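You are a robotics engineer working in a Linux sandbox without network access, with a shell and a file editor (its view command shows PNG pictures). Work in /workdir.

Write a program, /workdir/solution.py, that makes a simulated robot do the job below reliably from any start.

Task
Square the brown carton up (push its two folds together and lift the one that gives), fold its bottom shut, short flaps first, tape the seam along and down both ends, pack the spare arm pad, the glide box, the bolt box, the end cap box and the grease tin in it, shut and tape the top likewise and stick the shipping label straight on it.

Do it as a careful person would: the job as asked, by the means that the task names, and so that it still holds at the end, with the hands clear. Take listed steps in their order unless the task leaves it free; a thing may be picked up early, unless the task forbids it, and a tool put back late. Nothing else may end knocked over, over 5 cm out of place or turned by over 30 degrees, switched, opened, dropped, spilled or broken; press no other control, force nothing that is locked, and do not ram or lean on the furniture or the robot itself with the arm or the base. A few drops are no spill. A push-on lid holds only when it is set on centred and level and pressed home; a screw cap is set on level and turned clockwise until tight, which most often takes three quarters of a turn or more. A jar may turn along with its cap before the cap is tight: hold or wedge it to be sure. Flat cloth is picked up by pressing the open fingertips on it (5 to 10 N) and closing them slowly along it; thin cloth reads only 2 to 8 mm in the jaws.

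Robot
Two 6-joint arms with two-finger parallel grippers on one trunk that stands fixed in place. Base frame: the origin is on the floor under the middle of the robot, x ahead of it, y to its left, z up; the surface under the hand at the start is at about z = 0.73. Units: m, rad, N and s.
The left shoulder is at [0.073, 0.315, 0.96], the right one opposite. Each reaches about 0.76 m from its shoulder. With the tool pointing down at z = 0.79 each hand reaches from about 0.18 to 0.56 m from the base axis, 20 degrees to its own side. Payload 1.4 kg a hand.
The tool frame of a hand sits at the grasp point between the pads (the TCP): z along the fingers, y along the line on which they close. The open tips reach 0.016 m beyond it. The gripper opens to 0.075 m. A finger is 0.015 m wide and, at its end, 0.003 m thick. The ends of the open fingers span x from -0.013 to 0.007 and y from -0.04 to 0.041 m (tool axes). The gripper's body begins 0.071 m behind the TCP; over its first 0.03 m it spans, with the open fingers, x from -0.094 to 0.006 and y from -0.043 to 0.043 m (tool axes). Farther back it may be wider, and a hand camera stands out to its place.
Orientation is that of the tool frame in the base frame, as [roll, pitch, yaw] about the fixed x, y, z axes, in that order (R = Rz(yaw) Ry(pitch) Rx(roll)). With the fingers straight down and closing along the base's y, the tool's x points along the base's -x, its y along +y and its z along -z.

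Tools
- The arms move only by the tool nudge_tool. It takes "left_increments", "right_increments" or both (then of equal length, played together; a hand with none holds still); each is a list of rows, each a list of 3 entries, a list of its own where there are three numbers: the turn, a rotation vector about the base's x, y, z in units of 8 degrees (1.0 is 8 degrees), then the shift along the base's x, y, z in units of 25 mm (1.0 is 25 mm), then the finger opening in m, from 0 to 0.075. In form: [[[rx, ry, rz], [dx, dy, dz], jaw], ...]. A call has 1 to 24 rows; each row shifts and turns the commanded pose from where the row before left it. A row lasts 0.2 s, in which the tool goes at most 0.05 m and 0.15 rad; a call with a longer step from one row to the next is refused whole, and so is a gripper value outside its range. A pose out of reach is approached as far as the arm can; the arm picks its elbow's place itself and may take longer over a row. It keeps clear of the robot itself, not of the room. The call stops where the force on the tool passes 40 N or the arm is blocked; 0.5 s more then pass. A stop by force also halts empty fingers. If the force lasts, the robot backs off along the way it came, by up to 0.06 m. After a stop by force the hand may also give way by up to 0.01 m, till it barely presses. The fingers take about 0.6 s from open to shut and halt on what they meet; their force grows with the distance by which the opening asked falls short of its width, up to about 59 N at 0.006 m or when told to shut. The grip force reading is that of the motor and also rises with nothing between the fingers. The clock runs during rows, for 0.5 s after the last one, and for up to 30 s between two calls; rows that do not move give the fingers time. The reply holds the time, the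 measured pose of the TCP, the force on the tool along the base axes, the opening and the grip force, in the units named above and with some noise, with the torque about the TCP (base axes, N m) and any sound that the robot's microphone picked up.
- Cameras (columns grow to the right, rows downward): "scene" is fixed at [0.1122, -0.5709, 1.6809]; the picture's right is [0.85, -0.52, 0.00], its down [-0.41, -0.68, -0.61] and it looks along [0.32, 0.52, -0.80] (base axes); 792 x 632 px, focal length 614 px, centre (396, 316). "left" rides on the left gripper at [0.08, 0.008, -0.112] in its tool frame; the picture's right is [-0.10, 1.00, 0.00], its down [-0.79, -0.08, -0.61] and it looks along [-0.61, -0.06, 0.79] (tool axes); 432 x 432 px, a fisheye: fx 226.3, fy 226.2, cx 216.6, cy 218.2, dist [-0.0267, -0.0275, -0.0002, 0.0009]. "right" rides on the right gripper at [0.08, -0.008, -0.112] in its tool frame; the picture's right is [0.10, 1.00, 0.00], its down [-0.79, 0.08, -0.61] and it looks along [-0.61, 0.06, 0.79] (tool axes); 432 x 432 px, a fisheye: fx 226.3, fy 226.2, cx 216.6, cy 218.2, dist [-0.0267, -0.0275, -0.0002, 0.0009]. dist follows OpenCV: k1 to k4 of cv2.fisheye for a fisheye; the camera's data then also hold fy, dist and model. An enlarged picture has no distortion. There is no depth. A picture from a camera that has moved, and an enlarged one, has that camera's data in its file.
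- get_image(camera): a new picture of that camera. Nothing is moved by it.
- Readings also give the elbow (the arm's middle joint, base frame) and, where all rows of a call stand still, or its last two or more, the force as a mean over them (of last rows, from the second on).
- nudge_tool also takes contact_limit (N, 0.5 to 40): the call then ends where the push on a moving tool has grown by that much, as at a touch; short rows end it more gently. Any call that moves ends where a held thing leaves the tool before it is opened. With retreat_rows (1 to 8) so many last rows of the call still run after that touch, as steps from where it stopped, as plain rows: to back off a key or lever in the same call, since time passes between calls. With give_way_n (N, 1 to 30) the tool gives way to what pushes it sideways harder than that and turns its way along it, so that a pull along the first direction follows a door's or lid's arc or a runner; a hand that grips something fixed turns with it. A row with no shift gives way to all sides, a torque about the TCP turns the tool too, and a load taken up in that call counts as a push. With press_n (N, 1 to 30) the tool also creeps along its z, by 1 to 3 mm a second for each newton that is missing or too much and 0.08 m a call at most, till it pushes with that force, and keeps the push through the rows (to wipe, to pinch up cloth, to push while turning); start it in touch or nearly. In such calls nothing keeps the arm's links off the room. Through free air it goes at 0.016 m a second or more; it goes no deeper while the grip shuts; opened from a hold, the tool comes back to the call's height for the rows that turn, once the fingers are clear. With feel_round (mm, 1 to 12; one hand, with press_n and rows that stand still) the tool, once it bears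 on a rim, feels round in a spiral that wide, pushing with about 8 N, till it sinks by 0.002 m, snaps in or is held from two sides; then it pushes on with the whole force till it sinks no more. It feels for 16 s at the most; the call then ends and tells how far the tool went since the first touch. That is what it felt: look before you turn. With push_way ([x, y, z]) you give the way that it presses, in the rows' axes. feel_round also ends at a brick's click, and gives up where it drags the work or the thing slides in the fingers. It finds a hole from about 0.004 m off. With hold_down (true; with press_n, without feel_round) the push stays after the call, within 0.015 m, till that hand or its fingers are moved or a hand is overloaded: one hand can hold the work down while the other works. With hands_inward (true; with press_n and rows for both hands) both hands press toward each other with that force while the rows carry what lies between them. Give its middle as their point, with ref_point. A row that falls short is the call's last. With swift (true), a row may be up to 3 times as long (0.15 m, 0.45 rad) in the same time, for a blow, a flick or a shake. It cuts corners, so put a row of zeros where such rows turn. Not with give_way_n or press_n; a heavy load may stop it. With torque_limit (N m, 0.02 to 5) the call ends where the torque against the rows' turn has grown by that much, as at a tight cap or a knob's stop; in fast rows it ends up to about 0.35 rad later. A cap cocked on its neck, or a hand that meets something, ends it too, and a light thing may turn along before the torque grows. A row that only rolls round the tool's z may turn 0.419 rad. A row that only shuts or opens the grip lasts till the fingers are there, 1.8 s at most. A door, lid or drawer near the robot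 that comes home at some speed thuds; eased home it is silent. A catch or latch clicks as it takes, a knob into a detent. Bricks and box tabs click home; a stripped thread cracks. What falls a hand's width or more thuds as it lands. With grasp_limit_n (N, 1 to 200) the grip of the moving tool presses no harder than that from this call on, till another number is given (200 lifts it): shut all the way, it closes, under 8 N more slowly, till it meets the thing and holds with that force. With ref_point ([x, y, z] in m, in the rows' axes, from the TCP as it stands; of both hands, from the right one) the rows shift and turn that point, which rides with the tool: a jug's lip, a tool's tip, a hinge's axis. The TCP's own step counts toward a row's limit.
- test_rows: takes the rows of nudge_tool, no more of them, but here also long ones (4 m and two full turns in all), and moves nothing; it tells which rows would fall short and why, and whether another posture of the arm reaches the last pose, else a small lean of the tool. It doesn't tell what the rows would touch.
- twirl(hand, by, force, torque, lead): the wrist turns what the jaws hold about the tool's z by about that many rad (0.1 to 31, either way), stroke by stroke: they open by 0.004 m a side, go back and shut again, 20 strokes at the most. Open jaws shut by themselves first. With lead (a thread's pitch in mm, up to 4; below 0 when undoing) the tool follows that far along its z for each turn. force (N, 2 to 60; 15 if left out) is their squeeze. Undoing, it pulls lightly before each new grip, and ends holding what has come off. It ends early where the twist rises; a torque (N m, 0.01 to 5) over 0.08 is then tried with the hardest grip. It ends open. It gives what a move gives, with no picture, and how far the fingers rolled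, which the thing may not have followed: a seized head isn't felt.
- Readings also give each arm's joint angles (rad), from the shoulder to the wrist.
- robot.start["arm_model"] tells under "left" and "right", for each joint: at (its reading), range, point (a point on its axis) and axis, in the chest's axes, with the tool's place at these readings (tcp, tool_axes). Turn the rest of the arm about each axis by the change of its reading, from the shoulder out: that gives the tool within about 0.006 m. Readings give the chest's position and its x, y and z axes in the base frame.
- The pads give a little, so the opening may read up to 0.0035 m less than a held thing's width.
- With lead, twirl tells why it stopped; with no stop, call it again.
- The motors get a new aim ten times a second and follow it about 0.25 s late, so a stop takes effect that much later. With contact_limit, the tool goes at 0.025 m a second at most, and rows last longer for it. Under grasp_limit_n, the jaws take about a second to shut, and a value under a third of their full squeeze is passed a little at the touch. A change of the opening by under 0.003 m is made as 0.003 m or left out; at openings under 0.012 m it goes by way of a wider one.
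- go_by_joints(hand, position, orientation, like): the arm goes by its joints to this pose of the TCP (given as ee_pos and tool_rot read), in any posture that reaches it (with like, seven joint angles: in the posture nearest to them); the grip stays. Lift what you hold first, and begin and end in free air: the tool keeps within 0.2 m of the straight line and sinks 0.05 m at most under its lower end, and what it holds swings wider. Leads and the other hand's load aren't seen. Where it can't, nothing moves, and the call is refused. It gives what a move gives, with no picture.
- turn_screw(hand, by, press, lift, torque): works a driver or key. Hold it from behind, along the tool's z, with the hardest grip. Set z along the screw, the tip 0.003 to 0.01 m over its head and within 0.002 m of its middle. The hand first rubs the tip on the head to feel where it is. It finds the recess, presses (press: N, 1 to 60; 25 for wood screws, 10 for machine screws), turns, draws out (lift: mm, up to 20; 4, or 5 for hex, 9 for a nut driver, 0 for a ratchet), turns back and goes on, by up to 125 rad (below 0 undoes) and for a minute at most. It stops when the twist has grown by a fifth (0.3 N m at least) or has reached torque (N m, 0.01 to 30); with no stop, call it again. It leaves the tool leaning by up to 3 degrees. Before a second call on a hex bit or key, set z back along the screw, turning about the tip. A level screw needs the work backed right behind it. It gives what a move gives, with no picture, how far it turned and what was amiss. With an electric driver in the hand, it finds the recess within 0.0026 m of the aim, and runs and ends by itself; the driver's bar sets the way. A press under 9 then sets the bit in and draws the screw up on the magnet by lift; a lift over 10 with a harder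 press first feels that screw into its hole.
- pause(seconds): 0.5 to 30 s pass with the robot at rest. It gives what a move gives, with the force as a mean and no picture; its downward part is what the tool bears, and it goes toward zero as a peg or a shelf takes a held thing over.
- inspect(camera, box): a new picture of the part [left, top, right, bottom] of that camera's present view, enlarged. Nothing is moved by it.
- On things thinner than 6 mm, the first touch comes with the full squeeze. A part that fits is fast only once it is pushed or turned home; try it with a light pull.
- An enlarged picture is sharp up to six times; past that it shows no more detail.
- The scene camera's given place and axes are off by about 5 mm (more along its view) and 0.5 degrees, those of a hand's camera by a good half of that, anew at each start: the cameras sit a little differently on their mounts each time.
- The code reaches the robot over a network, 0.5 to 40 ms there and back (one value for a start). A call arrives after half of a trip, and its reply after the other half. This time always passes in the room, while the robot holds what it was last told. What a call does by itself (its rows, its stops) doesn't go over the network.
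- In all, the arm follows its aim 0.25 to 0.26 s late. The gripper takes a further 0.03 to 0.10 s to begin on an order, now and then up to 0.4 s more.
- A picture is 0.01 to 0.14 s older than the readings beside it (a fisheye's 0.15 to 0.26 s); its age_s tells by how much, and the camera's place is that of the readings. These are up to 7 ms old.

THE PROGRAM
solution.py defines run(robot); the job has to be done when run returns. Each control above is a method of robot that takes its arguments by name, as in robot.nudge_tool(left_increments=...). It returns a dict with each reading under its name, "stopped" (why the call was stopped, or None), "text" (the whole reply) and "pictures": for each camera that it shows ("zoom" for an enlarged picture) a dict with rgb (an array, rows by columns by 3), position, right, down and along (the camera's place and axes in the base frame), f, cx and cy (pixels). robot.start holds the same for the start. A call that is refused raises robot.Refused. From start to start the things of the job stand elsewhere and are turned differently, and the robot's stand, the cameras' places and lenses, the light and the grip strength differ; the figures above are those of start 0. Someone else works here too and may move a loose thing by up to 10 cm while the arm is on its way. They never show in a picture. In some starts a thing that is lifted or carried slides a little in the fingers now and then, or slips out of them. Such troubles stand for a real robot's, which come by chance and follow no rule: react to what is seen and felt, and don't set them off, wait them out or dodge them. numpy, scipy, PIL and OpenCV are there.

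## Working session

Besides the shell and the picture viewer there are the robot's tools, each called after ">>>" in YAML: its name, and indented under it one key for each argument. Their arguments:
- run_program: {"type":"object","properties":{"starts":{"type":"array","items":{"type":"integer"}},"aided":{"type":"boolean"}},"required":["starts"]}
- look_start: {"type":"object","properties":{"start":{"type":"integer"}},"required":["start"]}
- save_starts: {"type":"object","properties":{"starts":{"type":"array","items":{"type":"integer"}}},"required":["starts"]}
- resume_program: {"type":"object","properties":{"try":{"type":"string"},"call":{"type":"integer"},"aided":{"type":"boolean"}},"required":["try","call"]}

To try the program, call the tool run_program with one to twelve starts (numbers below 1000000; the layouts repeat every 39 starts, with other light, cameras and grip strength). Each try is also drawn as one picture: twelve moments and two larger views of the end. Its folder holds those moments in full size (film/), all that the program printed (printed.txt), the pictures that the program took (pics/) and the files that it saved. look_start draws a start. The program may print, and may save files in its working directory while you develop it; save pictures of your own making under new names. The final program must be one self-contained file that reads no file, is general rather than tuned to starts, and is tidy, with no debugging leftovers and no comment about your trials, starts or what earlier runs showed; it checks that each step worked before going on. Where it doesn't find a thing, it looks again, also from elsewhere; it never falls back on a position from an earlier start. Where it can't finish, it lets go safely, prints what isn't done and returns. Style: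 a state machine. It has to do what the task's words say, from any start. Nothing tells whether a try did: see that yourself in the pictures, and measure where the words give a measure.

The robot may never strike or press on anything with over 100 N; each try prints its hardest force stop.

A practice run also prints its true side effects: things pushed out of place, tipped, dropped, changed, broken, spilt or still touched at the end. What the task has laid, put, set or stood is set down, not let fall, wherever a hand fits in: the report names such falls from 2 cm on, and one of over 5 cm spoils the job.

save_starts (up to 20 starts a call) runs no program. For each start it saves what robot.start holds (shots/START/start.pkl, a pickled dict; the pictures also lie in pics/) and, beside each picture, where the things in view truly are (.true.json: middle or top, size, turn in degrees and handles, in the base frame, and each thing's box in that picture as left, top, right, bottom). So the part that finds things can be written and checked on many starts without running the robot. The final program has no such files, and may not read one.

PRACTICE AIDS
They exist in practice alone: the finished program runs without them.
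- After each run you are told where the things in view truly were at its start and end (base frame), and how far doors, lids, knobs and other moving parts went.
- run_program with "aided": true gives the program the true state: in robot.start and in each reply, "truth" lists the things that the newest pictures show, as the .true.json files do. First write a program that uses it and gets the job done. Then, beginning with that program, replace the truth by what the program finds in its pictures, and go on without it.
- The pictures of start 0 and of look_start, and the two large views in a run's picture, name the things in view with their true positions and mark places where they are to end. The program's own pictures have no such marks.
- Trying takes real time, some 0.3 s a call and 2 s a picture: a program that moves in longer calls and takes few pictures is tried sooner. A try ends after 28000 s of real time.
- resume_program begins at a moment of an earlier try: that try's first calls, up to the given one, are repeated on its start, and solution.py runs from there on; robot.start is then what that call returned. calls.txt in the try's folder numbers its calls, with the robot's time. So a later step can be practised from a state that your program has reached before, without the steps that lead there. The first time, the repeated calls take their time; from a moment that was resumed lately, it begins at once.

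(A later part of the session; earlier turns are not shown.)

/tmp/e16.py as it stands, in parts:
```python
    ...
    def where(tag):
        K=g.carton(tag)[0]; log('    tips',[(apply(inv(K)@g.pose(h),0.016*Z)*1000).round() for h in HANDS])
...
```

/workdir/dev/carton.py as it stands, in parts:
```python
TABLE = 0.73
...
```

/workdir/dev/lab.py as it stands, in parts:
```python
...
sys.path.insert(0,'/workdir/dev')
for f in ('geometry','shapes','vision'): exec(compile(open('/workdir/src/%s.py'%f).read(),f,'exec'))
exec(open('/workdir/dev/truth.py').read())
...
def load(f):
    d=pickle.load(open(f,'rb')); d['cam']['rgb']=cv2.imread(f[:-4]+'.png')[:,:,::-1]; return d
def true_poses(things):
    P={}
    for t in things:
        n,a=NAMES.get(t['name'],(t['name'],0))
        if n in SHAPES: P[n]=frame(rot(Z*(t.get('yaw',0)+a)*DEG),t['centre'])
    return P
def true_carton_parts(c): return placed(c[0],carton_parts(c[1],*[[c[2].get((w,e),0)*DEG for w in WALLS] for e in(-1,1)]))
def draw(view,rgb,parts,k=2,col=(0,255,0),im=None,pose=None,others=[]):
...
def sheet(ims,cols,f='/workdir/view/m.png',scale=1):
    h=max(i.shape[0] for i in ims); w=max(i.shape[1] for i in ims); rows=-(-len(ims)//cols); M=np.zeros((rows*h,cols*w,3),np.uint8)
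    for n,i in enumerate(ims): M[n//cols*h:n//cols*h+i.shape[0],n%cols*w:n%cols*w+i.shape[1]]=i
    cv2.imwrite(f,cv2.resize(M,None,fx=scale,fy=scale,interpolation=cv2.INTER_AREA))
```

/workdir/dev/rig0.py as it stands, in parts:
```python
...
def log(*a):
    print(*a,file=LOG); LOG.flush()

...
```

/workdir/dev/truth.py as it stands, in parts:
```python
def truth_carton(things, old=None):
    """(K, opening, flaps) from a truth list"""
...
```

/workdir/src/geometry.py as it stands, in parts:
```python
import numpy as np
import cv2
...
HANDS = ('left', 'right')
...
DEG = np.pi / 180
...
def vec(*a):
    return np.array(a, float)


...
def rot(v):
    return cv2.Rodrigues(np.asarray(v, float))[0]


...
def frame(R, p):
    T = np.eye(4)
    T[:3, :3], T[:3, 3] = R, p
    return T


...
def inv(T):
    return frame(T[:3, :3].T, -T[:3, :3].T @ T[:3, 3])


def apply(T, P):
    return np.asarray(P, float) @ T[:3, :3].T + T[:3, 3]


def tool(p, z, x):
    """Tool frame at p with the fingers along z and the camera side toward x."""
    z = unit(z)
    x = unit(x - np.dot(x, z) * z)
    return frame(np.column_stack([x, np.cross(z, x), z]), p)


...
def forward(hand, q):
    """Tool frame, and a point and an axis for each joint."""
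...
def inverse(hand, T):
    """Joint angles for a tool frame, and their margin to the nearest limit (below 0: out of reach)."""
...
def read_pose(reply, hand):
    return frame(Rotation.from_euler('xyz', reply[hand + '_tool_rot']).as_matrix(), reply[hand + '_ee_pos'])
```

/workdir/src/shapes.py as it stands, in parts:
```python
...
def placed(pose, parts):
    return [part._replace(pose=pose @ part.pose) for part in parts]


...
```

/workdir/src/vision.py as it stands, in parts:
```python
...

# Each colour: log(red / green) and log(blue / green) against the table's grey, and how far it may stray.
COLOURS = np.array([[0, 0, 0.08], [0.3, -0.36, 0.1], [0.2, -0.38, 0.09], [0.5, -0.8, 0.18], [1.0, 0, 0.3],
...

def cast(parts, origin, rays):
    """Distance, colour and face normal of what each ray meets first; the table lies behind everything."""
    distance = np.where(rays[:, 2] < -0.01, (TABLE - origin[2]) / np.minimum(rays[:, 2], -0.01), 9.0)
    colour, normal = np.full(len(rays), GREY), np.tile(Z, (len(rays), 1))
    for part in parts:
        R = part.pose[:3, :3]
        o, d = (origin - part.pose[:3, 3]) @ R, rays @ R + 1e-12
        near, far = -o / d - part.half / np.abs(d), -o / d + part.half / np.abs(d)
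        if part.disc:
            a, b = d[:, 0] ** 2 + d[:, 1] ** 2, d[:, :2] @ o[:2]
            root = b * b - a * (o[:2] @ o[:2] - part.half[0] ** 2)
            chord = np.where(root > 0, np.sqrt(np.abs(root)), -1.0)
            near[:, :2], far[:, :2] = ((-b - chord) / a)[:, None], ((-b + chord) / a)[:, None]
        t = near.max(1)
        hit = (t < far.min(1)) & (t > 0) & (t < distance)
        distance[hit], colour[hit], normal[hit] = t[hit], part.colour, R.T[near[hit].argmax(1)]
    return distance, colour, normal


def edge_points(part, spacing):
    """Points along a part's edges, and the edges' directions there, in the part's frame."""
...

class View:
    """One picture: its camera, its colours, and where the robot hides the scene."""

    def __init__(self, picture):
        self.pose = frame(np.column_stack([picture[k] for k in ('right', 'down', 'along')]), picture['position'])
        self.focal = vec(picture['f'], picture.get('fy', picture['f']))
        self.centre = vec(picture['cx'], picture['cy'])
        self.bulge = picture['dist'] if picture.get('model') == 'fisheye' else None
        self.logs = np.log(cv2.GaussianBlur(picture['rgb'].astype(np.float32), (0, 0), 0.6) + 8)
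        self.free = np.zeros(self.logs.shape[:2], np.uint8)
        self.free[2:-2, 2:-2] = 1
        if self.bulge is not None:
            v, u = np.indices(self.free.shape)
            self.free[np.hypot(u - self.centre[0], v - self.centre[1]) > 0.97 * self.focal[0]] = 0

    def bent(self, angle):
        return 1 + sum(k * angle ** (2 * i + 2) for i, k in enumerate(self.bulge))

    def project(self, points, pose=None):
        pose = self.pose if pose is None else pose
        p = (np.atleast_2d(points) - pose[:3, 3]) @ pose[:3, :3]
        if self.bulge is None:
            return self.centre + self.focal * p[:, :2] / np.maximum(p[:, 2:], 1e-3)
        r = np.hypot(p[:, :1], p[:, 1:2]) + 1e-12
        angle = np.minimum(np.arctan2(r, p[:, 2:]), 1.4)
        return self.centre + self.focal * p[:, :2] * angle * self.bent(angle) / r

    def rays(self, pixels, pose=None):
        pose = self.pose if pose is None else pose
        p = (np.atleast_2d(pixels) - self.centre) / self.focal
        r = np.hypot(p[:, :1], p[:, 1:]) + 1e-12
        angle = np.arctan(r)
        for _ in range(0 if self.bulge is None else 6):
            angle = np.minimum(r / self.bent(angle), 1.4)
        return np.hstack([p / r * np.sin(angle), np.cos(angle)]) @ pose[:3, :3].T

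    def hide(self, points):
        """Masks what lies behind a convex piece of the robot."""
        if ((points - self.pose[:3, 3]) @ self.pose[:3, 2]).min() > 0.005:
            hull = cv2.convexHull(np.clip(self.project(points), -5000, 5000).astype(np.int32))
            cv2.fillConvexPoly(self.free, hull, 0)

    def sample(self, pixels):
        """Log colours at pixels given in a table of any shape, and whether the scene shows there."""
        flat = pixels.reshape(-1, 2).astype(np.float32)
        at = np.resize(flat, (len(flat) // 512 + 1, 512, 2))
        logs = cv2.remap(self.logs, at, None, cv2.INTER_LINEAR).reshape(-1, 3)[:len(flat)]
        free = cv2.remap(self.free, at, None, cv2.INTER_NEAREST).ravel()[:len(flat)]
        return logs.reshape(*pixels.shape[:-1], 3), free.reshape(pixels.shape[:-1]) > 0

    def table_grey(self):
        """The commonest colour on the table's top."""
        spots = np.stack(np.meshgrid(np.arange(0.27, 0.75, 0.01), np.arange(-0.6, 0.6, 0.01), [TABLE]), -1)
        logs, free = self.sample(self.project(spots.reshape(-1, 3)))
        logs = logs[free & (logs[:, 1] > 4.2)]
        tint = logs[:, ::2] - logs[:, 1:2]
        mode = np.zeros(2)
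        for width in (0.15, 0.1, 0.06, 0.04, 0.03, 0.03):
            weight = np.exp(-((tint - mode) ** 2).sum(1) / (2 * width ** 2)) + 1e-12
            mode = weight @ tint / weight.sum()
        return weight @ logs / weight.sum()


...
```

View /workdir/start0/pics/000_scene.png

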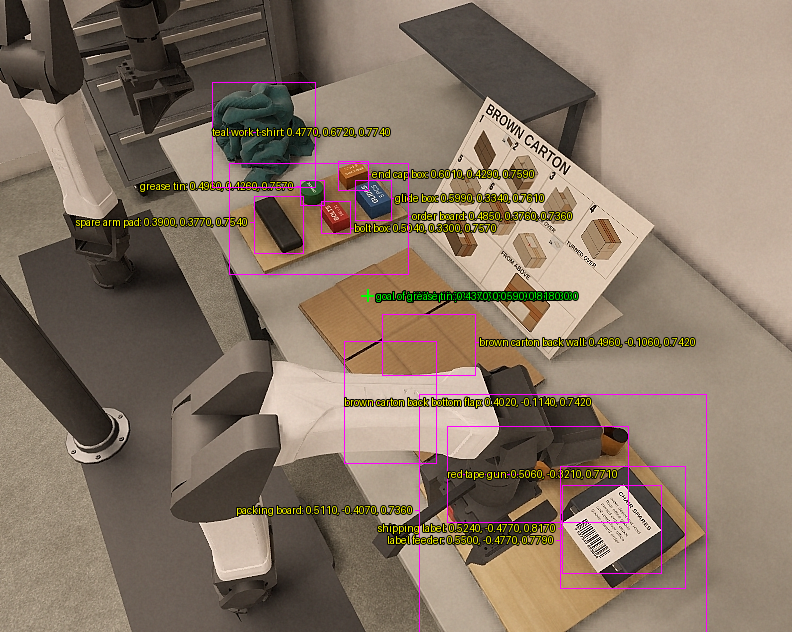

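```bash
cd /workdir; python3 - <<'E'
exec(open('/workdir/dev/lab.py').read())
ims=[cv2.imread('shots/%d/pics/000_scene.png'%i) for i in range(20)]
sheet(ims,5,scale=0.48)
for i in range(20):
    s=pickle.load(open('shots/%d/start.pkl'%i,'rb')); p=s['pictures']['scene']
    print(i,np.array(p['position']),np.array(p['along']),round(p['f']),p['rgb'].shape, np.array(s['left_ee_pos']),np.array(s['right_ee_pos']),np.array(s['chest position']))
E
```

```text
0 [ 0.112 -0.571  1.681] [ 0.316  0.518 -0.795] 614 (632, 792, 3) [0.206 0.515 1.011] [ 0.298 -0.394  0.954] [0.   0.   0.96]
1 [0.069 0.532 1.686] [ 0.415 -0.482 -0.771] 776 (632, 792, 3) [0.215 0.502 1.022] [ 0.291 -0.409  0.986] [-0.    0.    0.96]
2 [0.276 0.822 1.529] [ 0.294 -0.703 -0.648] 868 (632, 792, 3) [0.284 0.567 0.957] [ 0.315 -0.105  0.957] [-0.    0.    0.96]
3 [0.223 0.726 1.638] [ 0.252 -0.618 -0.745] 868 (632, 792, 3) [0.258 0.588 0.958] [ 0.27  -0.062  0.956] [-0.   -0.    0.96]
4 [ 0.195 -0.655  1.686] [ 0.188  0.536 -0.823] 617 (632, 792, 3) [0.305 0.257 0.956] [ 0.27  -0.044  0.957] [-0.    0.    0.96]
5 [0.104 0.532 1.699] [ 0.396 -0.461 -0.794] 828 (632, 792, 3) [0.227 0.501 0.975] [ 0.328 -0.08   0.957] [ 0.   -0.    0.96]
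6 [-0.638 -0.918  1.802] [ 0.606  0.6   -0.522] 868 (632, 792, 3) [0.307 0.46  0.957] [0.269 0.037 0.958] [-0.    0.    0.96]
7 [ 0.223 -0.808  1.568] [ 0.153  0.608 -0.779] 676 (632, 792, 3) [0.3   0.148 1.006] [ 0.259 -0.084  1.005] [ 0.   -0.    0.96]
8 [ 0.208 -0.851  1.433] [ 0.251  0.742 -0.622] 674 (632, 792, 3) [0.351 0.255 0.956] [ 0.319 -0.094  0.957] [ 0.   -0.    0.96]
9 [0.227 0.717 1.661] [ 0.261 -0.565 -0.783] 816 (632, 792, 3) [0.226 0.606 0.957] [0.271 0.009 0.96 ] [0.   0.   0.96]
10 [ 0.346 -0.699  1.645] [ 0.106  0.533 -0.84 ] 549 (632, 792, 3) [0.336 0.211 0.987] [ 0.272 -0.442  0.995] [-0.   -0.    0.96]
11 [ 0.199 -0.754  1.634] [ 0.252  0.583 -0.772] 631 (632, 792, 3) [0.336 0.21  0.956] [ 0.265 -0.064  0.956] [-0.    0.    0.96]
12 [0.134 0.43  1.714] [ 0.216 -0.405 -0.889] 622 (632, 792, 3) [0.333 0.217 0.956] [ 0.312 -0.113  0.957] [ 0.   -0.    0.96]
13 [0.176 0.648 1.649] [ 0.215 -0.519 -0.828] 604 (632, 792, 3) [0.299 0.555 0.96 ] [ 0.311 -0.118  0.957] [-0.   -0.    0.96]
14 [ 0.204 -0.753  1.563] [ 0.344  0.636 -0.691] 671 (632, 792, 3) [0.253 0.593 0.959] [ 0.27  -0.003  0.958] [ 0.   -0.    0.96]
15 [ 0.113 -0.664  1.946] [ 0.241  0.554 -0.797] 816 (632, 792, 3) [0.309 0.433 1.009] [ 0.272 -0.004  0.958] [0.   0.   0.96]
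16 [ 0.162 -0.828  1.511] [ 0.335  0.677 -0.655] 655 (632, 792, 3) [0.294 0.559 0.958] [ 0.27  -0.057  0.956] [0.   0.   0.96]
17 [ 0.29  -0.716  1.611] [ 0.139  0.631 -0.763] 562 (632, 792, 3) [0.235 0.602 0.957] [ 0.27  -0.042  0.957] [-0.   -0.    0.96]
18 [-0.094 -1.424  1.932] [ 0.271  0.746 -0.609] 868 (632, 792, 3) [0.232 0.486 1.024] [ 0.318 -0.097  0.958] [-0.   -0.    0.96]
19 [0.173 0.713 1.683] [ 0.237 -0.513 -0.825] 739 (632, 792, 3) [0.189 0.628 0.956] [0.271 0.014 0.958] [ 0.   -0.    0.96]
```

View /workdir/view/m.png

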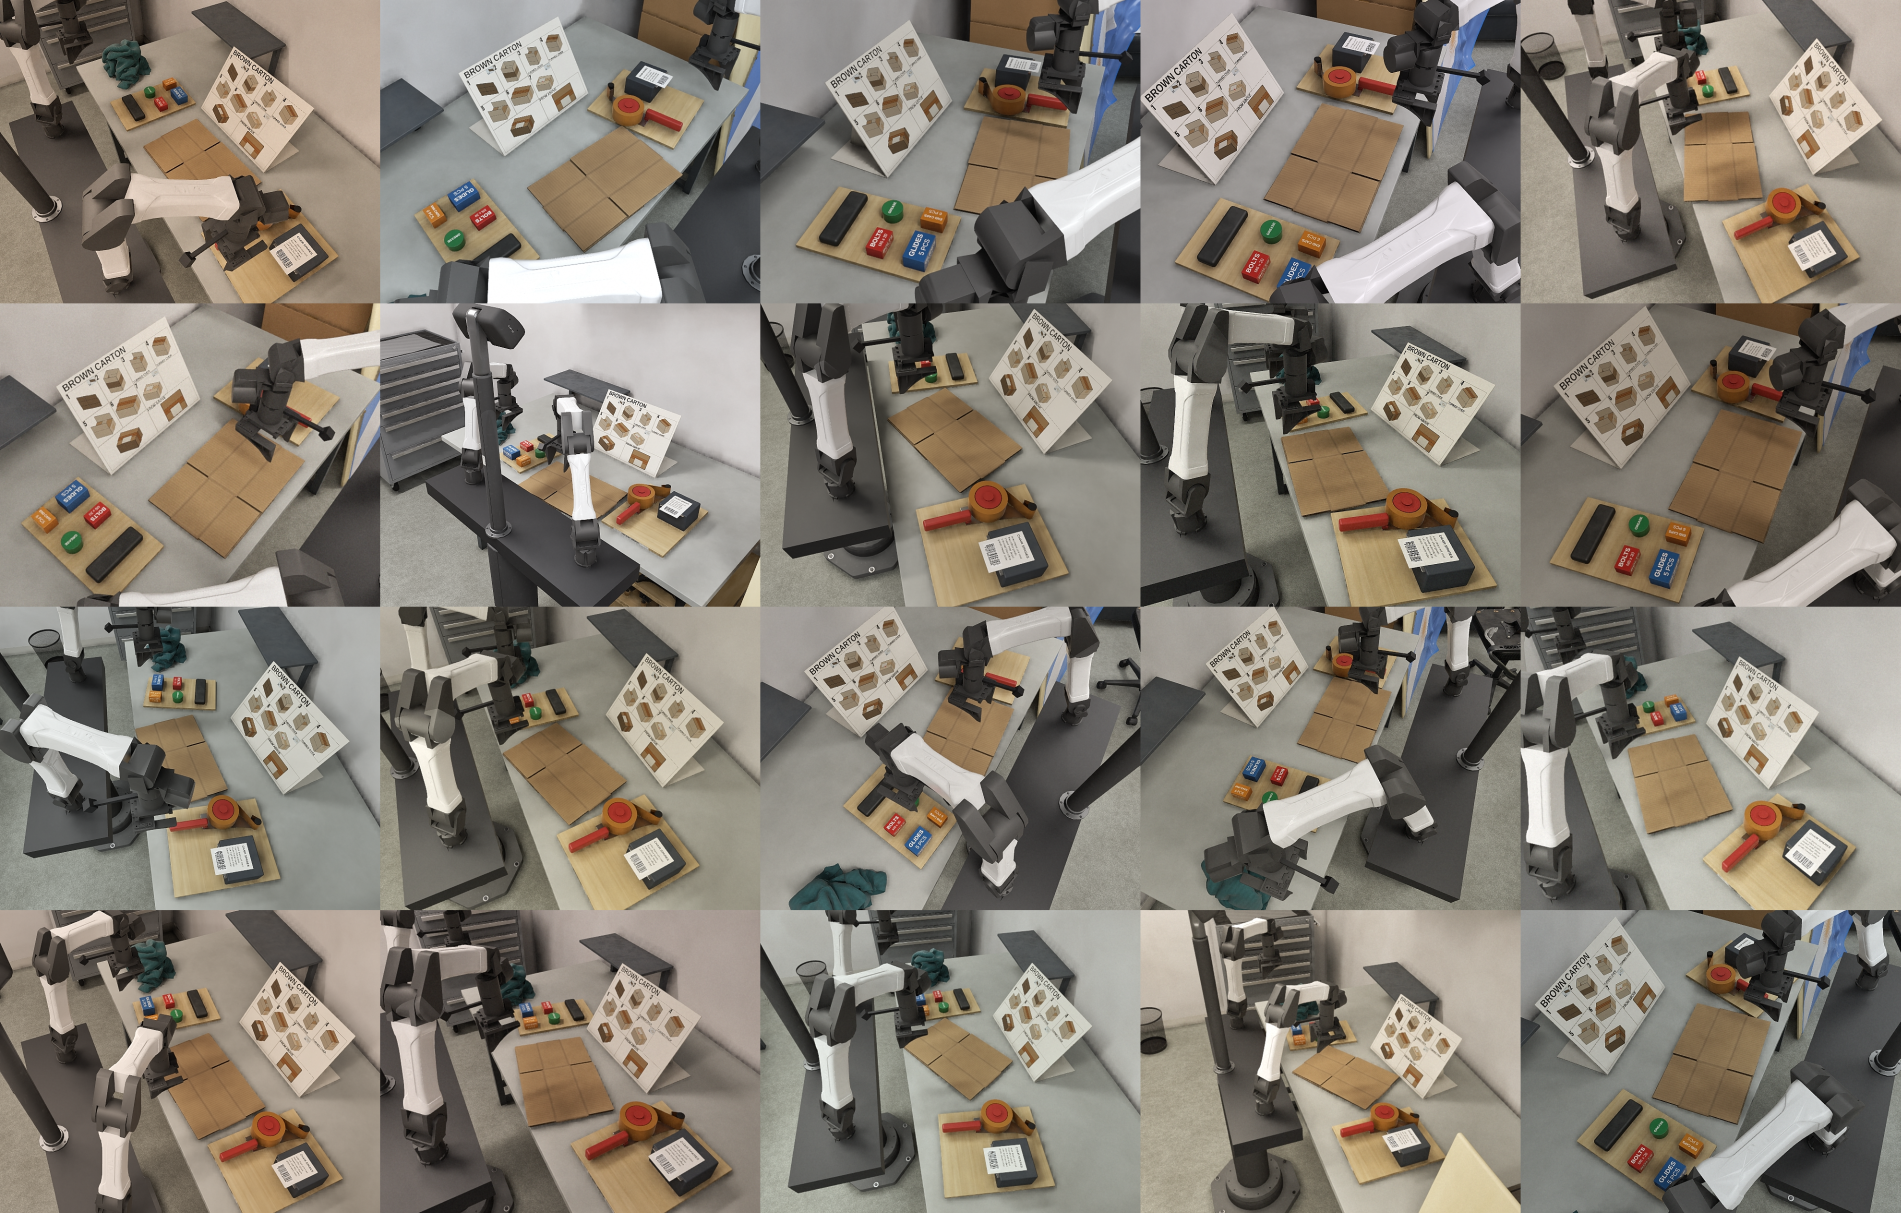

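```bash
cd /workdir; sed -i 's/^import numpy as np$/from collections import namedtuple\n\nimport numpy as np/' src/geometry.py
cat > src/body.py <<'E'


# ---------------------------------------------------------------- the robot's own shape

# Cuts through a finger: height along the tool's z, its far edge along x, its thickness.
FINGER = np.array([[0.016, -0.008, 0.003], [0.0, -0.014, 0.008], [-0.02, -0.034, 0.014], [-0.04, -0.056, 0.022],
                   [-0.055, -0.09, 0.028], [-0.095, -0.094, 0.028]])
FINGER_EDGE, TIP = 0.006, 0.016


def chain(a, b, radius, count):
    """Balls (x, y, z, radius) in a row."""
    return np.column_stack([np.linspace(a, b, count), np.full(count, radius)])


def moved(pose, balls):
    return np.column_stack([apply(pose, balls[:, :3]), balls[:, 3]])


PALM = np.vstack([chain((-0.044, 0, -0.166), (-0.044, 0, -0.11), 0.035, 3),
                  chain((0, 0, -0.1), (0.07, 0, -0.118), 0.012, 4), [[0.092, 0, -0.124, 0.022]]]
                 + [chain((-0.078, y, -0.08), (-0.01, y, -0.08), 0.02, 4) for y in (-0.026, 0.026)])
FINGER_BALLS = np.vstack([chain((-0.002, 0, 0.008), (-0.01, 0, -0.05), 0.01, 5),
                          chain((-0.014, 0, -0.014), (-0.06, 0, -0.055), 0.012, 4)])


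def arm_balls(hand, q, jaw):
    """Balls that cover an arm from its shoulder to its fingertips."""
    T, p, _ = forward(hand, q)
    fingers = [FINGER_BALLS + [0, side * (jaw / 2 + 0.002), 0, 0] for side in (-1, 1)]
    return np.vstack([chain(p[1], p[2], 0.05, 6), chain(p[2], p[3], 0.045, 7), chain(p[3], p[4], 0.04, 3),
                      moved(T, np.vstack([PALM] + fingers))])


def finger_hulls(jaw, margin):
    """Convex pieces of both fingers in the tool's frame, grown by a margin."""
    hulls = []
    for side in (-1, 1):
        cuts = [[(x, side * (jaw / 2 + y), z + margin) for x in (far - margin, FINGER_EDGE + margin)
                 for y in (-margin, thick + margin)] for z, far, thick in FINGER]
        hulls += [np.array(a + b) for a, b in zip(cuts, cuts[1:])]
    return hulls
E
python3 - <<'E'
import re
s=open('/workdir/dev/lab.py').read()
s=s.replace("('geometry','shapes','vision')","('geometry','shapes','body','vision')")
open('/workdir/dev/lab.py','w').write(s)
E
cat > dev/t2.py <<'E'
exec(open('/workdir/dev/lab.py').read())
ims=[]
for run,n in (('061_start0',4),('061_start0',5),('061_start6',18),('061_start6',19)):
    f=glob.glob('/workdir/runs/%s/s%02d*.pkl'%(run,n))[0]; d=load(f); v=View(d['cam']); h='left' if n<16 else 'right'
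    T=read_pose(d['last'],h)
    for H in finger_hulls(d['last'][h+'_opening'],0.0): v.hide(apply(T,H))
    ims.append(draw(v,d['cam']['rgb'],[]))
    print(d['cam'].keys(), d['last'][h+'_opening'])
sheet(ims,2)
E
python3 dev/t2.py
```

```text
dict_keys(['position', 'right', 'down', 'along', 'f', 'cx', 'cy', 'fy', 'dist', 'model', 'age_s', 'rgb']) 0.0751
dict_keys(['position', 'right', 'down', 'along', 'f', 'cx', 'cy', 'fy', 'dist', 'model', 'age_s', 'rgb']) 0.0
dict_keys(['position', 'right', 'down', 'along', 'f', 'cx', 'cy', 'fy', 'dist', 'model', 'age_s', 'rgb']) 0.075
dict_keys(['position', 'right', 'down', 'along', 'f', 'cx', 'cy', 'fy', 'dist', 'model', 'age_s', 'rgb']) 0.0
```

View /workdir/view/m.png

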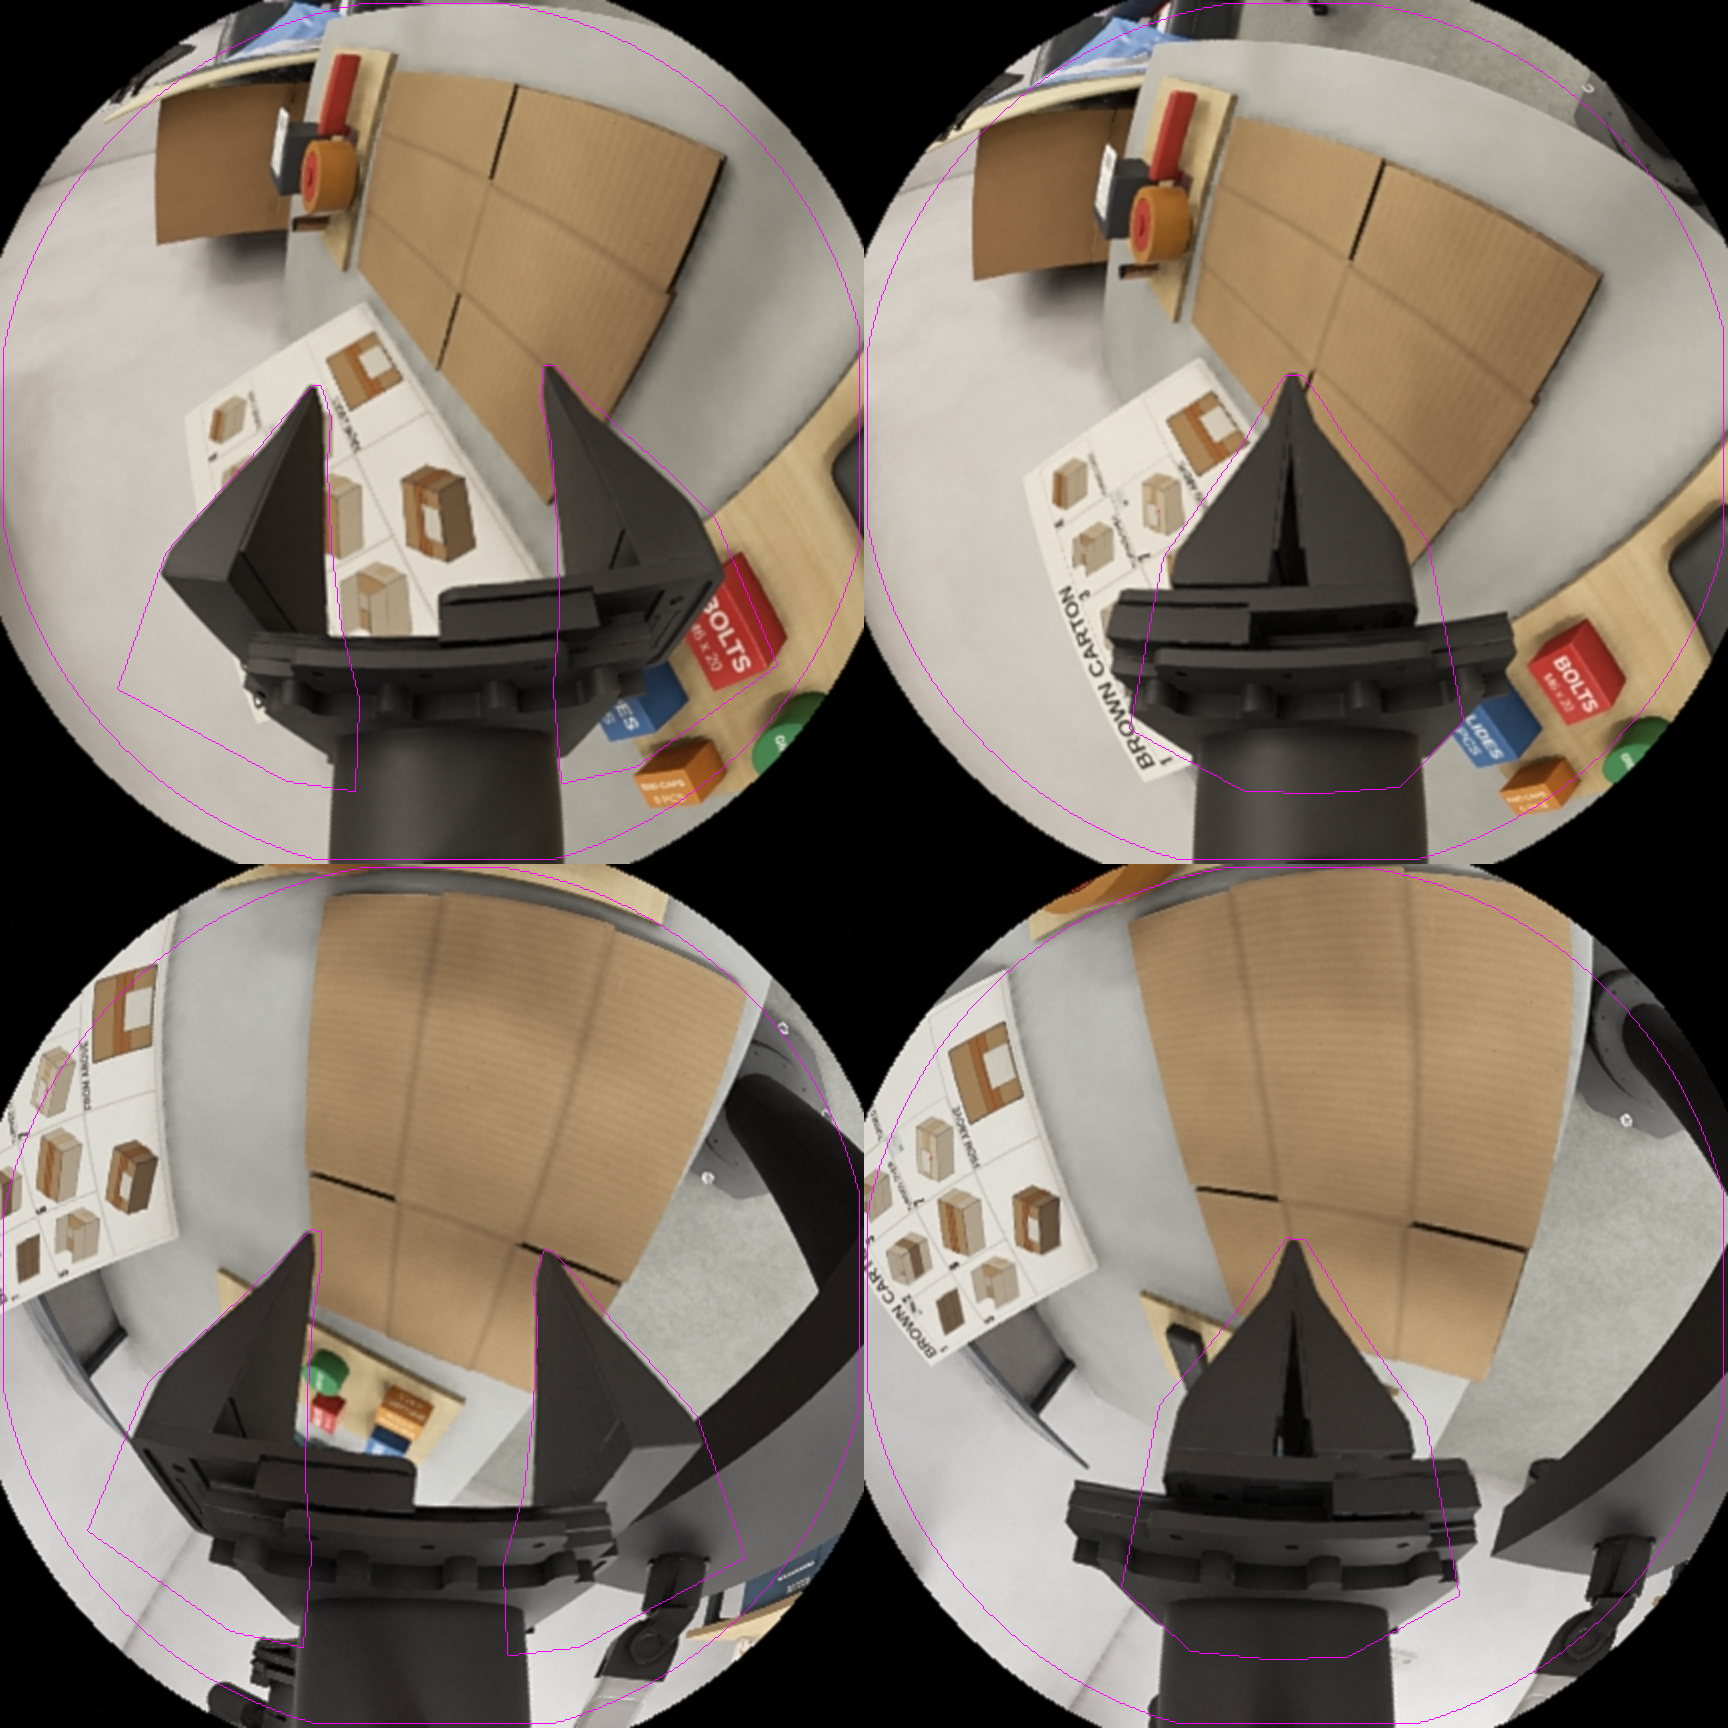

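```bash
cd /workdir; python3 - <<'E'
s=open('src/body.py').read()
s=s.replace('''[-0.055, -0.09, 0.028], [-0.095, -0.094, 0.028]])''','''[-0.055, -0.09, 0.028], [-0.07, -0.094, 0.028]])''')
a=s.index('def finger_hulls')
s=s[:a]+'''def hand_hulls(jaw, margin):
    """Convex pieces of a hand in the tool's frame, grown by a margin."""
    def cut(z, xs, ys):
        return [(x, y, z) for x in xs for y in ys]

    hulls = [cut(-0.056, (-0.09, 0.008), (-0.052, 0, 0.052)) + cut(-0.1, (-0.09, 0.008), (-0.052, 0, 0.052)),
             cut(-0.09, (-0.07, -0.015), (-0.033, 0.033)) + cut(-0.17, (-0.07, -0.015), (-0.033, 0.033))]
    for side in (-1, 1):
        cuts = [cut(z + margin, (far - margin, FINGER_EDGE + margin),
                    side * (jaw / 2 + vec(-margin, thick + margin))) for z, far, thick in FINGER]
        hulls += [a + b for a, b in zip(cuts, cuts[1:])]
    return [np.array(hull) for hull in hulls]
'''
open('src/body.py','w').write(s)

s=open('src/vision.py').read()
a=s.index('# Each colour'); b=s.index('def cast')
s=s[:a]+'''# Each colour against the table's grey: log(red / green), log(blue / green), log(green), and how far each may stray.
COLOURS = np.array([[0, 0, 0], [0.18, -0.265, -0.3], [0.11, -0.225, 0.0], [0.42, -0.67, -0.6], [0.9, -0.11, -0.85],
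                    [-0.29, 0.3, -0.5], [-0.55, -0.45, -0.5], [0.4, -0.65, -0.4], [0, 0.01, -0.95], [0, 0.02, 0.25]])
STRAY = np.array([[0.07, 0.08, 0.8], [0.06, 0.08, 0.6], [0.05, 0.07, 0.25], [0.14, 0.2, 0.6], [0.28, 0.14, 0.7],
                  [0.15, 0.15, 0.6], [0.25, 0.2, 0.6], [0.14, 0.2, 0.6], [0.07, 0.08, 0.33], [0.05, 0.06, 0.22]])


'''+s[b:]
a=s.index('class View')
s=s[:a]+'''class View:
    """One picture: its camera, its colours, and where the robot hides the scene."""

    def __init__(self, picture, pose=None):
        told = frame(np.column_stack([picture[k] for k in ('right', 'down', 'along')]), picture['position'])
        self.pose = told if pose is None else pose
        self.focal = vec(picture['f'], picture.get('fy', picture['f']))
        self.centre = vec(picture['cx'], picture['cy'])
        self.bulge = picture['dist'] if picture.get('model') == 'fisheye' else None
        logs = np.log(cv2.GaussianBlur(picture['rgb'].astype(np.float32), (0, 0), 0.6) + 8)
        self.tints = np.dstack([logs[..., 0] - logs[..., 1], logs[..., 2] - logs[..., 1], logs[..., 1]])
        self.free = np.zeros(logs.shape[:2], np.uint8)
        self.free[2:-2, 2:-2] = 1
        if self.bulge is not None:
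            v, u = np.indices(self.free.shape)
            self.free[np.hypot(u - self.centre[0], v - self.centre[1]) > 0.98 * self.focal[0]] = 0

    def bent(self, angle):
        k, square = self.bulge, angle * angle
        return 1 + square * (k[0] + square * (k[1] + square * (k[2] + square * k[3])))

    def project(self, points, pose=None):
        pose = self.pose if pose is None else pose
        p = (np.atleast_2d(points) - pose[:3, 3]) @ pose[:3, :3]
        if self.bulge is None:
            return self.centre + self.focal * p[..., :2] / np.maximum(p[..., 2:], 1e-3)
        r = np.hypot(p[..., :1], p[..., 1:2]) + 1e-12
        angle = np.minimum(np.arctan2(r, p[..., 2:]), 1.4)
        return self.centre + self.focal * p[..., :2] * (angle * self.bent(angle) / r)

    def rays(self, pixels, pose=None):
        pose = self.pose if pose is None else pose
        p = (np.atleast_2d(pixels) - self.centre) / self.focal
        r = np.hypot(p[:, :1], p[:, 1:]) + 1e-12
        angle = np.arctan(r)
        for _ in range(0 if self.bulge is None else 6):
            angle = np.minimum(r / self.bent(angle), 1.4)
        return np.hstack([p / r * np.sin(angle), np.cos(angle)]) @ pose[:3, :3].T

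    def hide(self, points):
        """Masks what lies behind a convex piece of the robot."""
        if ((points - self.pose[:3, 3]) @ self.pose[:3, 2]).min() > 0.005:
            hull = cv2.convexHull(np.clip(self.project(points), -5000, 5000).astype(np.int32))
            cv2.fillConvexPoly(self.free, hull, 0)

    def hide_balls(self, balls, margin):
        ring = np.exp(1j * np.arange(10) * np.pi / 5)[:, None]
        for ball in balls:
            axes = tool(ball[:3], ball[:3] - self.pose[:3, 3], self.pose[:3, 0])
            self.hide(ball[:3] + (ball[3] + margin) * (ring.real * axes[:3, 0] + ring.imag * axes[:3, 1]))

    def sample(self, pixels, layer=None):
        """Colours at pixels given in a table of any shape, and whether the scene shows there."""
        layer = self.tints if layer is None else layer
        count = pixels.size // 2
        at = np.resize(pixels.astype(np.float32), (count // 1024 + 1, 1024, 2))
        values = cv2.remap(layer, at, None, cv2.INTER_LINEAR).reshape(-1, *layer.shape[2:])[:count]
        free = cv2.remap(self.free, at, None, cv2.INTER_NEAREST).ravel()[:count]
        return values.reshape(pixels.shape[:-1] + layer.shape[2:]), free.reshape(pixels.shape[:-1]) > 0

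    def table_grey(self):
        """The commonest colour on the table's top."""
        spots = np.stack(np.meshgrid(np.arange(0.27, 0.75, 0.01), np.arange(-0.6, 0.6, 0.01), [TABLE]), -1)
        tints, free = self.sample(self.project(spots.reshape(-1, 3)))
        tints = tints[free & (tints[:, 2] > 4.2)]
        mode = np.zeros(3)
        for width in (0.15, 0.1, 0.06, 0.04, 0.03, 0.03):
            weight = np.exp(-((tints - mode)[:, :2] ** 2).sum(1) / (2 * width ** 2)) + 1e-12
            mode = weight @ tints / weight.sum()
        return mode.astype(np.float32)


def likeness(tints, colour):
    """How like a colour (or one colour for each row) these balanced tints are, from 0 to 1."""
    return np.exp(-(((tints - COLOURS[colour]) / STRAY[colour]) ** 2).sum(-1) / 2)


class Outline:
    """The edges of some parts that a view should show, with the colours that belong on their two sides."""

    def __init__(self, view, pose, parts, others, spacing):
        found = [edge_points(part, spacing) for part in parts]
        self.owner = np.concatenate([np.full(len(f[0]), i) for i, f in enumerate(found)])
        self.local, ways = (np.vstack(column) for column in zip(*found))
        points = self.points(parts)
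        self.pixels = view.project(points, pose)
        ways = np.einsum('nij,nj->ni', np.array([part.pose[:3, :3] for part in parts])[self.owner], ways)
        along = view.project(points + 0.002 * ways, pose) - self.pixels
        self.normal = along[:, ::-1] * [1, -1] / (np.linalg.norm(along, axis=1)[:, None] + 1e-9)
        self.sides = np.zeros((len(points), 2), int)
        self.distance = np.linalg.norm(points - pose[:3, 3], axis=1)
        self.keep(view.sample(self.pixels)[1])
        rays = view.rays(np.vstack([self.pixels + step * self.normal for step in (0, -1.6, 1.6)]), pose)
        depth, colour, face = (a.reshape(3, -1, *a.shape[1:]) for a in cast(parts + others, pose[:3, 3], rays))
        self.sides = colour[1:].T
        crease = np.abs((face[1] * face[2]).sum(1)) < 0.9
        leap = np.abs(depth[1] - depth[2]) > 0.12 * self.distance
        self.keep((depth[0] > self.distance - 0.0015) & ((colour[1] != colour[2]) | crease | leap))

    def keep(self, chosen):
        for name in ('owner', 'local', 'pixels', 'normal', 'sides', 'distance'):
            setattr(self, name, getattr(self, name)[chosen])

    def points(self, parts):
        poses = np.array([part.pose for part in parts])[self.owner]
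        return np.einsum('nij,nj->ni', poses[:, :3, :3], self.local) + poses[:, :3, 3]

    def match(self, view, spread):
        """For each edge point: how far along its normal the picture has such an edge, and how sure that is."""
        reach = int(2.5 * spread) + 1
        steps = np.arange(-reach - 3, reach + 4.0)
        tints, free = view.sample(self.pixels[:, None] + steps[:, None] * self.normal[:, None])
        before, after = (tints[:, :-6] + tints[:, 1:-5]) / 2, (tints[:, 6:] + tints[:, 5:-1]) / 2
        fits = likeness(before, self.sides[:, :1]) * likeness(after, self.sides[:, 1:])
        contrast = (COLOURS[self.sides[:, 1]] - COLOURS[self.sides[:, 0]]) * [1, 1, 0]
        size = np.linalg.norm(contrast, axis=1)[:, None]
        change = tints[:, 2:] - tints[:, :-2]
        slope = np.where(size > 0.15, (change @ contrast[:, :, None])[..., 0] / (size ** 2 + 1e-9),
                         2.5 * np.abs(change[..., 2]))
        low, middle, high = slope[:, 1:-3], slope[:, 2:-2], slope[:, 3:-1]
        peak = (middle >= low) & (middle > high) & free[:, :-6] & free[:, 6:]
        offsets = steps[3:-3] + (high - low) / np.maximum(2 * (2 * middle - low - high), 1e-6) * peak
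        score = peak * np.sqrt(fits) * np.clip(middle / 0.3, 0, 1) ** 2 * np.exp(-offsets ** 2 / (2 * spread ** 2))
        best = np.arange(len(score)), score.argmax(1)
        return offsets[best], score[best] / (score.sum(1) + 0.08)


def nudged(pose, x):
    """A pose shifted by x[:3] and turned by x[3:], both along its own axes."""
    return pose @ frame(rot(x[3:]), x[:3])


def fit(build, x, sigma, views, others=(), spreads=(7, 5, 3.5, 2.5, 1.7, 1.3), spacing=0.012):
    """Moves the numbers x till the parts and cameras that build(x) gives agree with the pictures' edges.

    Returns them, how unsure each still is, and the share of the outline that was met."""
    start, x, sigma = np.array(x, float), np.array(x, float), np.asarray(sigma, float)
    for spread in spreads:
        parts, poses = build(x)
        tried = [build(x + 1e-3 * step) for step in np.diag(sigma)]
        rows = []
        for i, view in enumerate(views):
            outline = Outline(view, poses[i], parts, list(others), spacing)
            offset, sure = outline.match(view, spread)
            slopes = [((view.project(outline.points(p), c[i]) - outline.pixels) * outline.normal).sum(1) * 1e3
                      for p, c in tried]
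            rows.append(np.column_stack(slopes + [offset, sure]))
        rows = np.vstack(rows)
        slopes, offset, sure = rows[:, :-2], rows[:, -2], rows[:, -1]
        step = np.zeros(len(x))
        for width in (2 * spread, spread, 0.6 * spread, 0.6 * spread):
            weight = sure / (1 + ((offset - slopes @ step) / width) ** 2) ** 2 / (1 + spread) ** 2
            firmness = (slopes.T * weight) @ slopes + np.eye(len(x))
            step = np.linalg.solve(firmness, slopes.T @ (weight * offset) - (x - start) / sigma)
        x = x + step * sigma
    met = (sure > 0.4) & (np.abs(offset - slopes @ step) < 1.5)
    return x, sigma * np.sqrt(np.diag(np.linalg.inv(firmness))), met.sum() / (len(met) + 5)
'''
open('src/vision.py','w').write(s)
E
cat >> dev/lab.py <<'E'
def lab_view(d,h,grey=None):
    v=View(d['cam']); L=d['last']
    for k in HANDS:
        T=read_pose(L,k)
        if k==h:
            for H in hand_hulls(L[k+'_opening'],0.003): v.hide(apply(T,H))
            v.hide_balls(arm_balls(k,inverse(k,T)[0],0)[:13],0.01)
        else: v.hide_balls(arm_balls(k,inverse(k,T)[0],L[k+'_opening']),0.012)
    v.grey=v.table_grey() if grey is None else grey; v.tints-=v.grey
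    return v
def which(d):
    if d['cam'].get('model')!='fisheye': return 'scene'
    return min(HANDS,key=lambda h:np.linalg.norm(vec(*d['cam']['position'])-apply(read_pose(d['last'],h),[0.08,0,-0.112])))
E
cat > dev/t3.py <<'E'
exec(open('/workdir/dev/lab.py').read())
out=[];ims=[]
for run in sorted(glob.glob('/workdir/runs/061*')):
    D=[load(f) for f in sorted(glob.glob(run+'/s*.pkl'))]; things=[t for d in D for t in d['truth']]
    parts=true_carton_parts(truth_carton(things))+[p for n,T in true_poses(things).items() for p in placed(T,SHAPES[n])]
    G={}
    for i,d in enumerate(D):
        h=which(d); v=lab_view(d,h,G.get(h)); G[h]=v.grey; t=time.time()
        x,u,m=fit(lambda x:(parts,[nudged(v.pose,x)]),np.zeros(6),[.01]*3+[.05]*3,[v],spreads=(14,10,7,5,3.5,2.5,1.7,1.3,1.3))
        print(run[-2:],i,h[0],(x[:3]*1000).round(1),(x[3:]/DEG).round(1),(u[:3]*1000).round(1),round(m,2),v.table_grey().round(2),round(time.time()-t,2))
        out.append(dict(run=run,h=h,told=v.pose,true=nudged(v.pose,x),u=u,m=m,last=d['last'],cmd=d['cmd']))
        if i in(1,2,8) and len(ims)<6: ims.append(draw(v,d['cam']['rgb'],parts,k=1.4,pose=nudged(v.pose,x)))
    if len(sys.argv)>1: break
pickle.dump(out,open('/workdir/dev/cams.pkl','wb')); sheet(ims,3)
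E
python3 dev/t3.py 1
```

```text
t0 0 s [-1.2  0.9  6.4] [ 0.1  0.  -0.7] [4.9 5.1 1.4] 0.76 [nan nan nan] 0.17
t0 1 l [-3.9  5.   3.2] [ 3.1 -2.  -2.4] [1.5 2.8 1.5] 0.71 [nan nan nan] 0.21
t0 2 r [-3.7 -3.6 -4. ] [-2.5 -0.4 -2.1] [1.8 2.9 1.6] 0.73 [nan nan nan] 0.21
t0 3 l [-6.   5.8  7. ] [ 1.4  2.5 -2.7] [1.4 1.6 1.1] 0.67 [nan nan nan] 0.19
t0 4 l [-4.4  6.2  7.9] [ 2.1  3.  -2. ] [1.8 1.7 0.9] 0.72 [nan nan nan] 0.19
t0 5 l [ 3.6 -8.6  0.3] [ 3.5 -3.2 -0.2] [6.  3.9 2. ] 0.92 [nan nan nan] 0.14
t0 6 l [ 7.5 -7.5 -0.1] [ 4.9 -2.4  0.1] [3.2 4.  1.5] 0.9 [nan nan nan] 0.13
t0 7 l [ 1.7 -4.3  1.1] [ 3.5 -0.2 -2.9] [1.9 2.4 0.9] 0.79 [nan nan nan] 0.19
t0 8 l [6.  3.1 6.1] [3.3 2.8 0.4] [1.7 1.9 1. ] 0.77 [nan nan nan] 0.22
t0 9 l [7.3 2.9 9.6] [3.5 3.6 1.5] [1.7 1.5 0.9] 0.69 [nan nan nan] 0.18
t0 10 l [-5.7  5.4  0.3] [ 1.8  2.6 -1.6] [2.1 2.5 1.2] 0.68 [nan nan nan] 0.21
t0 11 l [17.8 -3.2  6. ] [4.1 0.4 3.6] [2.  2.2 0.8] 0.71 [nan nan nan] 0.19
t0 12 l [-7.6  4.1  6.4] [-0.9  3.8 -0.2] [2.9 2.6 1.1] 0.64 [nan nan nan] 0.17
t0 13 l [-6.1 -0.5 10.7] [-0.2  4.  -0.8] [3.5 1.7 1.8] 0.69 [nan nan nan] 0.18
t0 14 l [ 1.3 -2.  -1.8] [ 0.7 -1.2 -4.4] [3.4 1.9 1. ] 0.77 [nan nan nan] 0.16
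t0 15 r [-1.7 -4.6 -2.6] [-1.6  0.3 -3.4] [1.6 2.2 1.1] 0.71 [nan nan nan] 0.22
t0 16 r [ 2.2 -0.4 -0.7] [-2.   0.6 -2.9] [1.4 1.9 1.1] 0.68 [nan nan nan] 0.18
t0 17 r [ 5.5 -0.8  1.3] [-2.5 -0.9 -1.6] [2.1 2.4 1.2] 0.71 [nan nan nan] 0.16
t0 18 r [-2.6 -7.3 -1.3] [-1.9  1.3 -3.1] [1.2 1.3 0.8] 0.68 [nan nan nan] 0.2
t0 19 r [-0.9 -5.9 -4.6] [-2.6  2.  -0.1] [2.  2.  0.8] 0.73 [nan nan nan] 0.2
t0 20 r [-5.9 -6.6 -5. ] [-2.   1.8 -2.8] [2.  1.8 1.4] 0.69 [nan nan nan] 0.2
t0 21 r [ 4.5  6.4 -0.5] [-2.  -1.4 -1.7] [1.9 2.  1.1] 0.79 [nan nan nan] 0.15
t0 22 r [ 5.   3.9 -1.4] [-2.5 -0.9 -0.9] [1.5 1.7 0.8] 0.69 [nan nan nan] 0.2
t0 23 r [4.7 9.  2. ] [-1.  -1.9 -1.1] [5.6 4.6 2.5] 0.81 [nan nan nan] 0.14
t0 24 r [3.4 7.  2.4] [-0.6 -0.9 -3.3] [2.4 2.5 0.8] 0.85 [nan nan nan] 0.14
t0 25 r [ 1.  11.3  0. ] [-0.7 -1.5 -1.7] [3.9 3.1 1.2] 0.79 [nan nan nan] 0.15
t0 26 r [ 2.2  8.2 -1.3] [-1.6 -1.1 -1.9] [2.8 3.6 1.8] 0.85 [nan nan nan] 0.13vision:115: RuntimeWarning: invalid value encountered in divide
```

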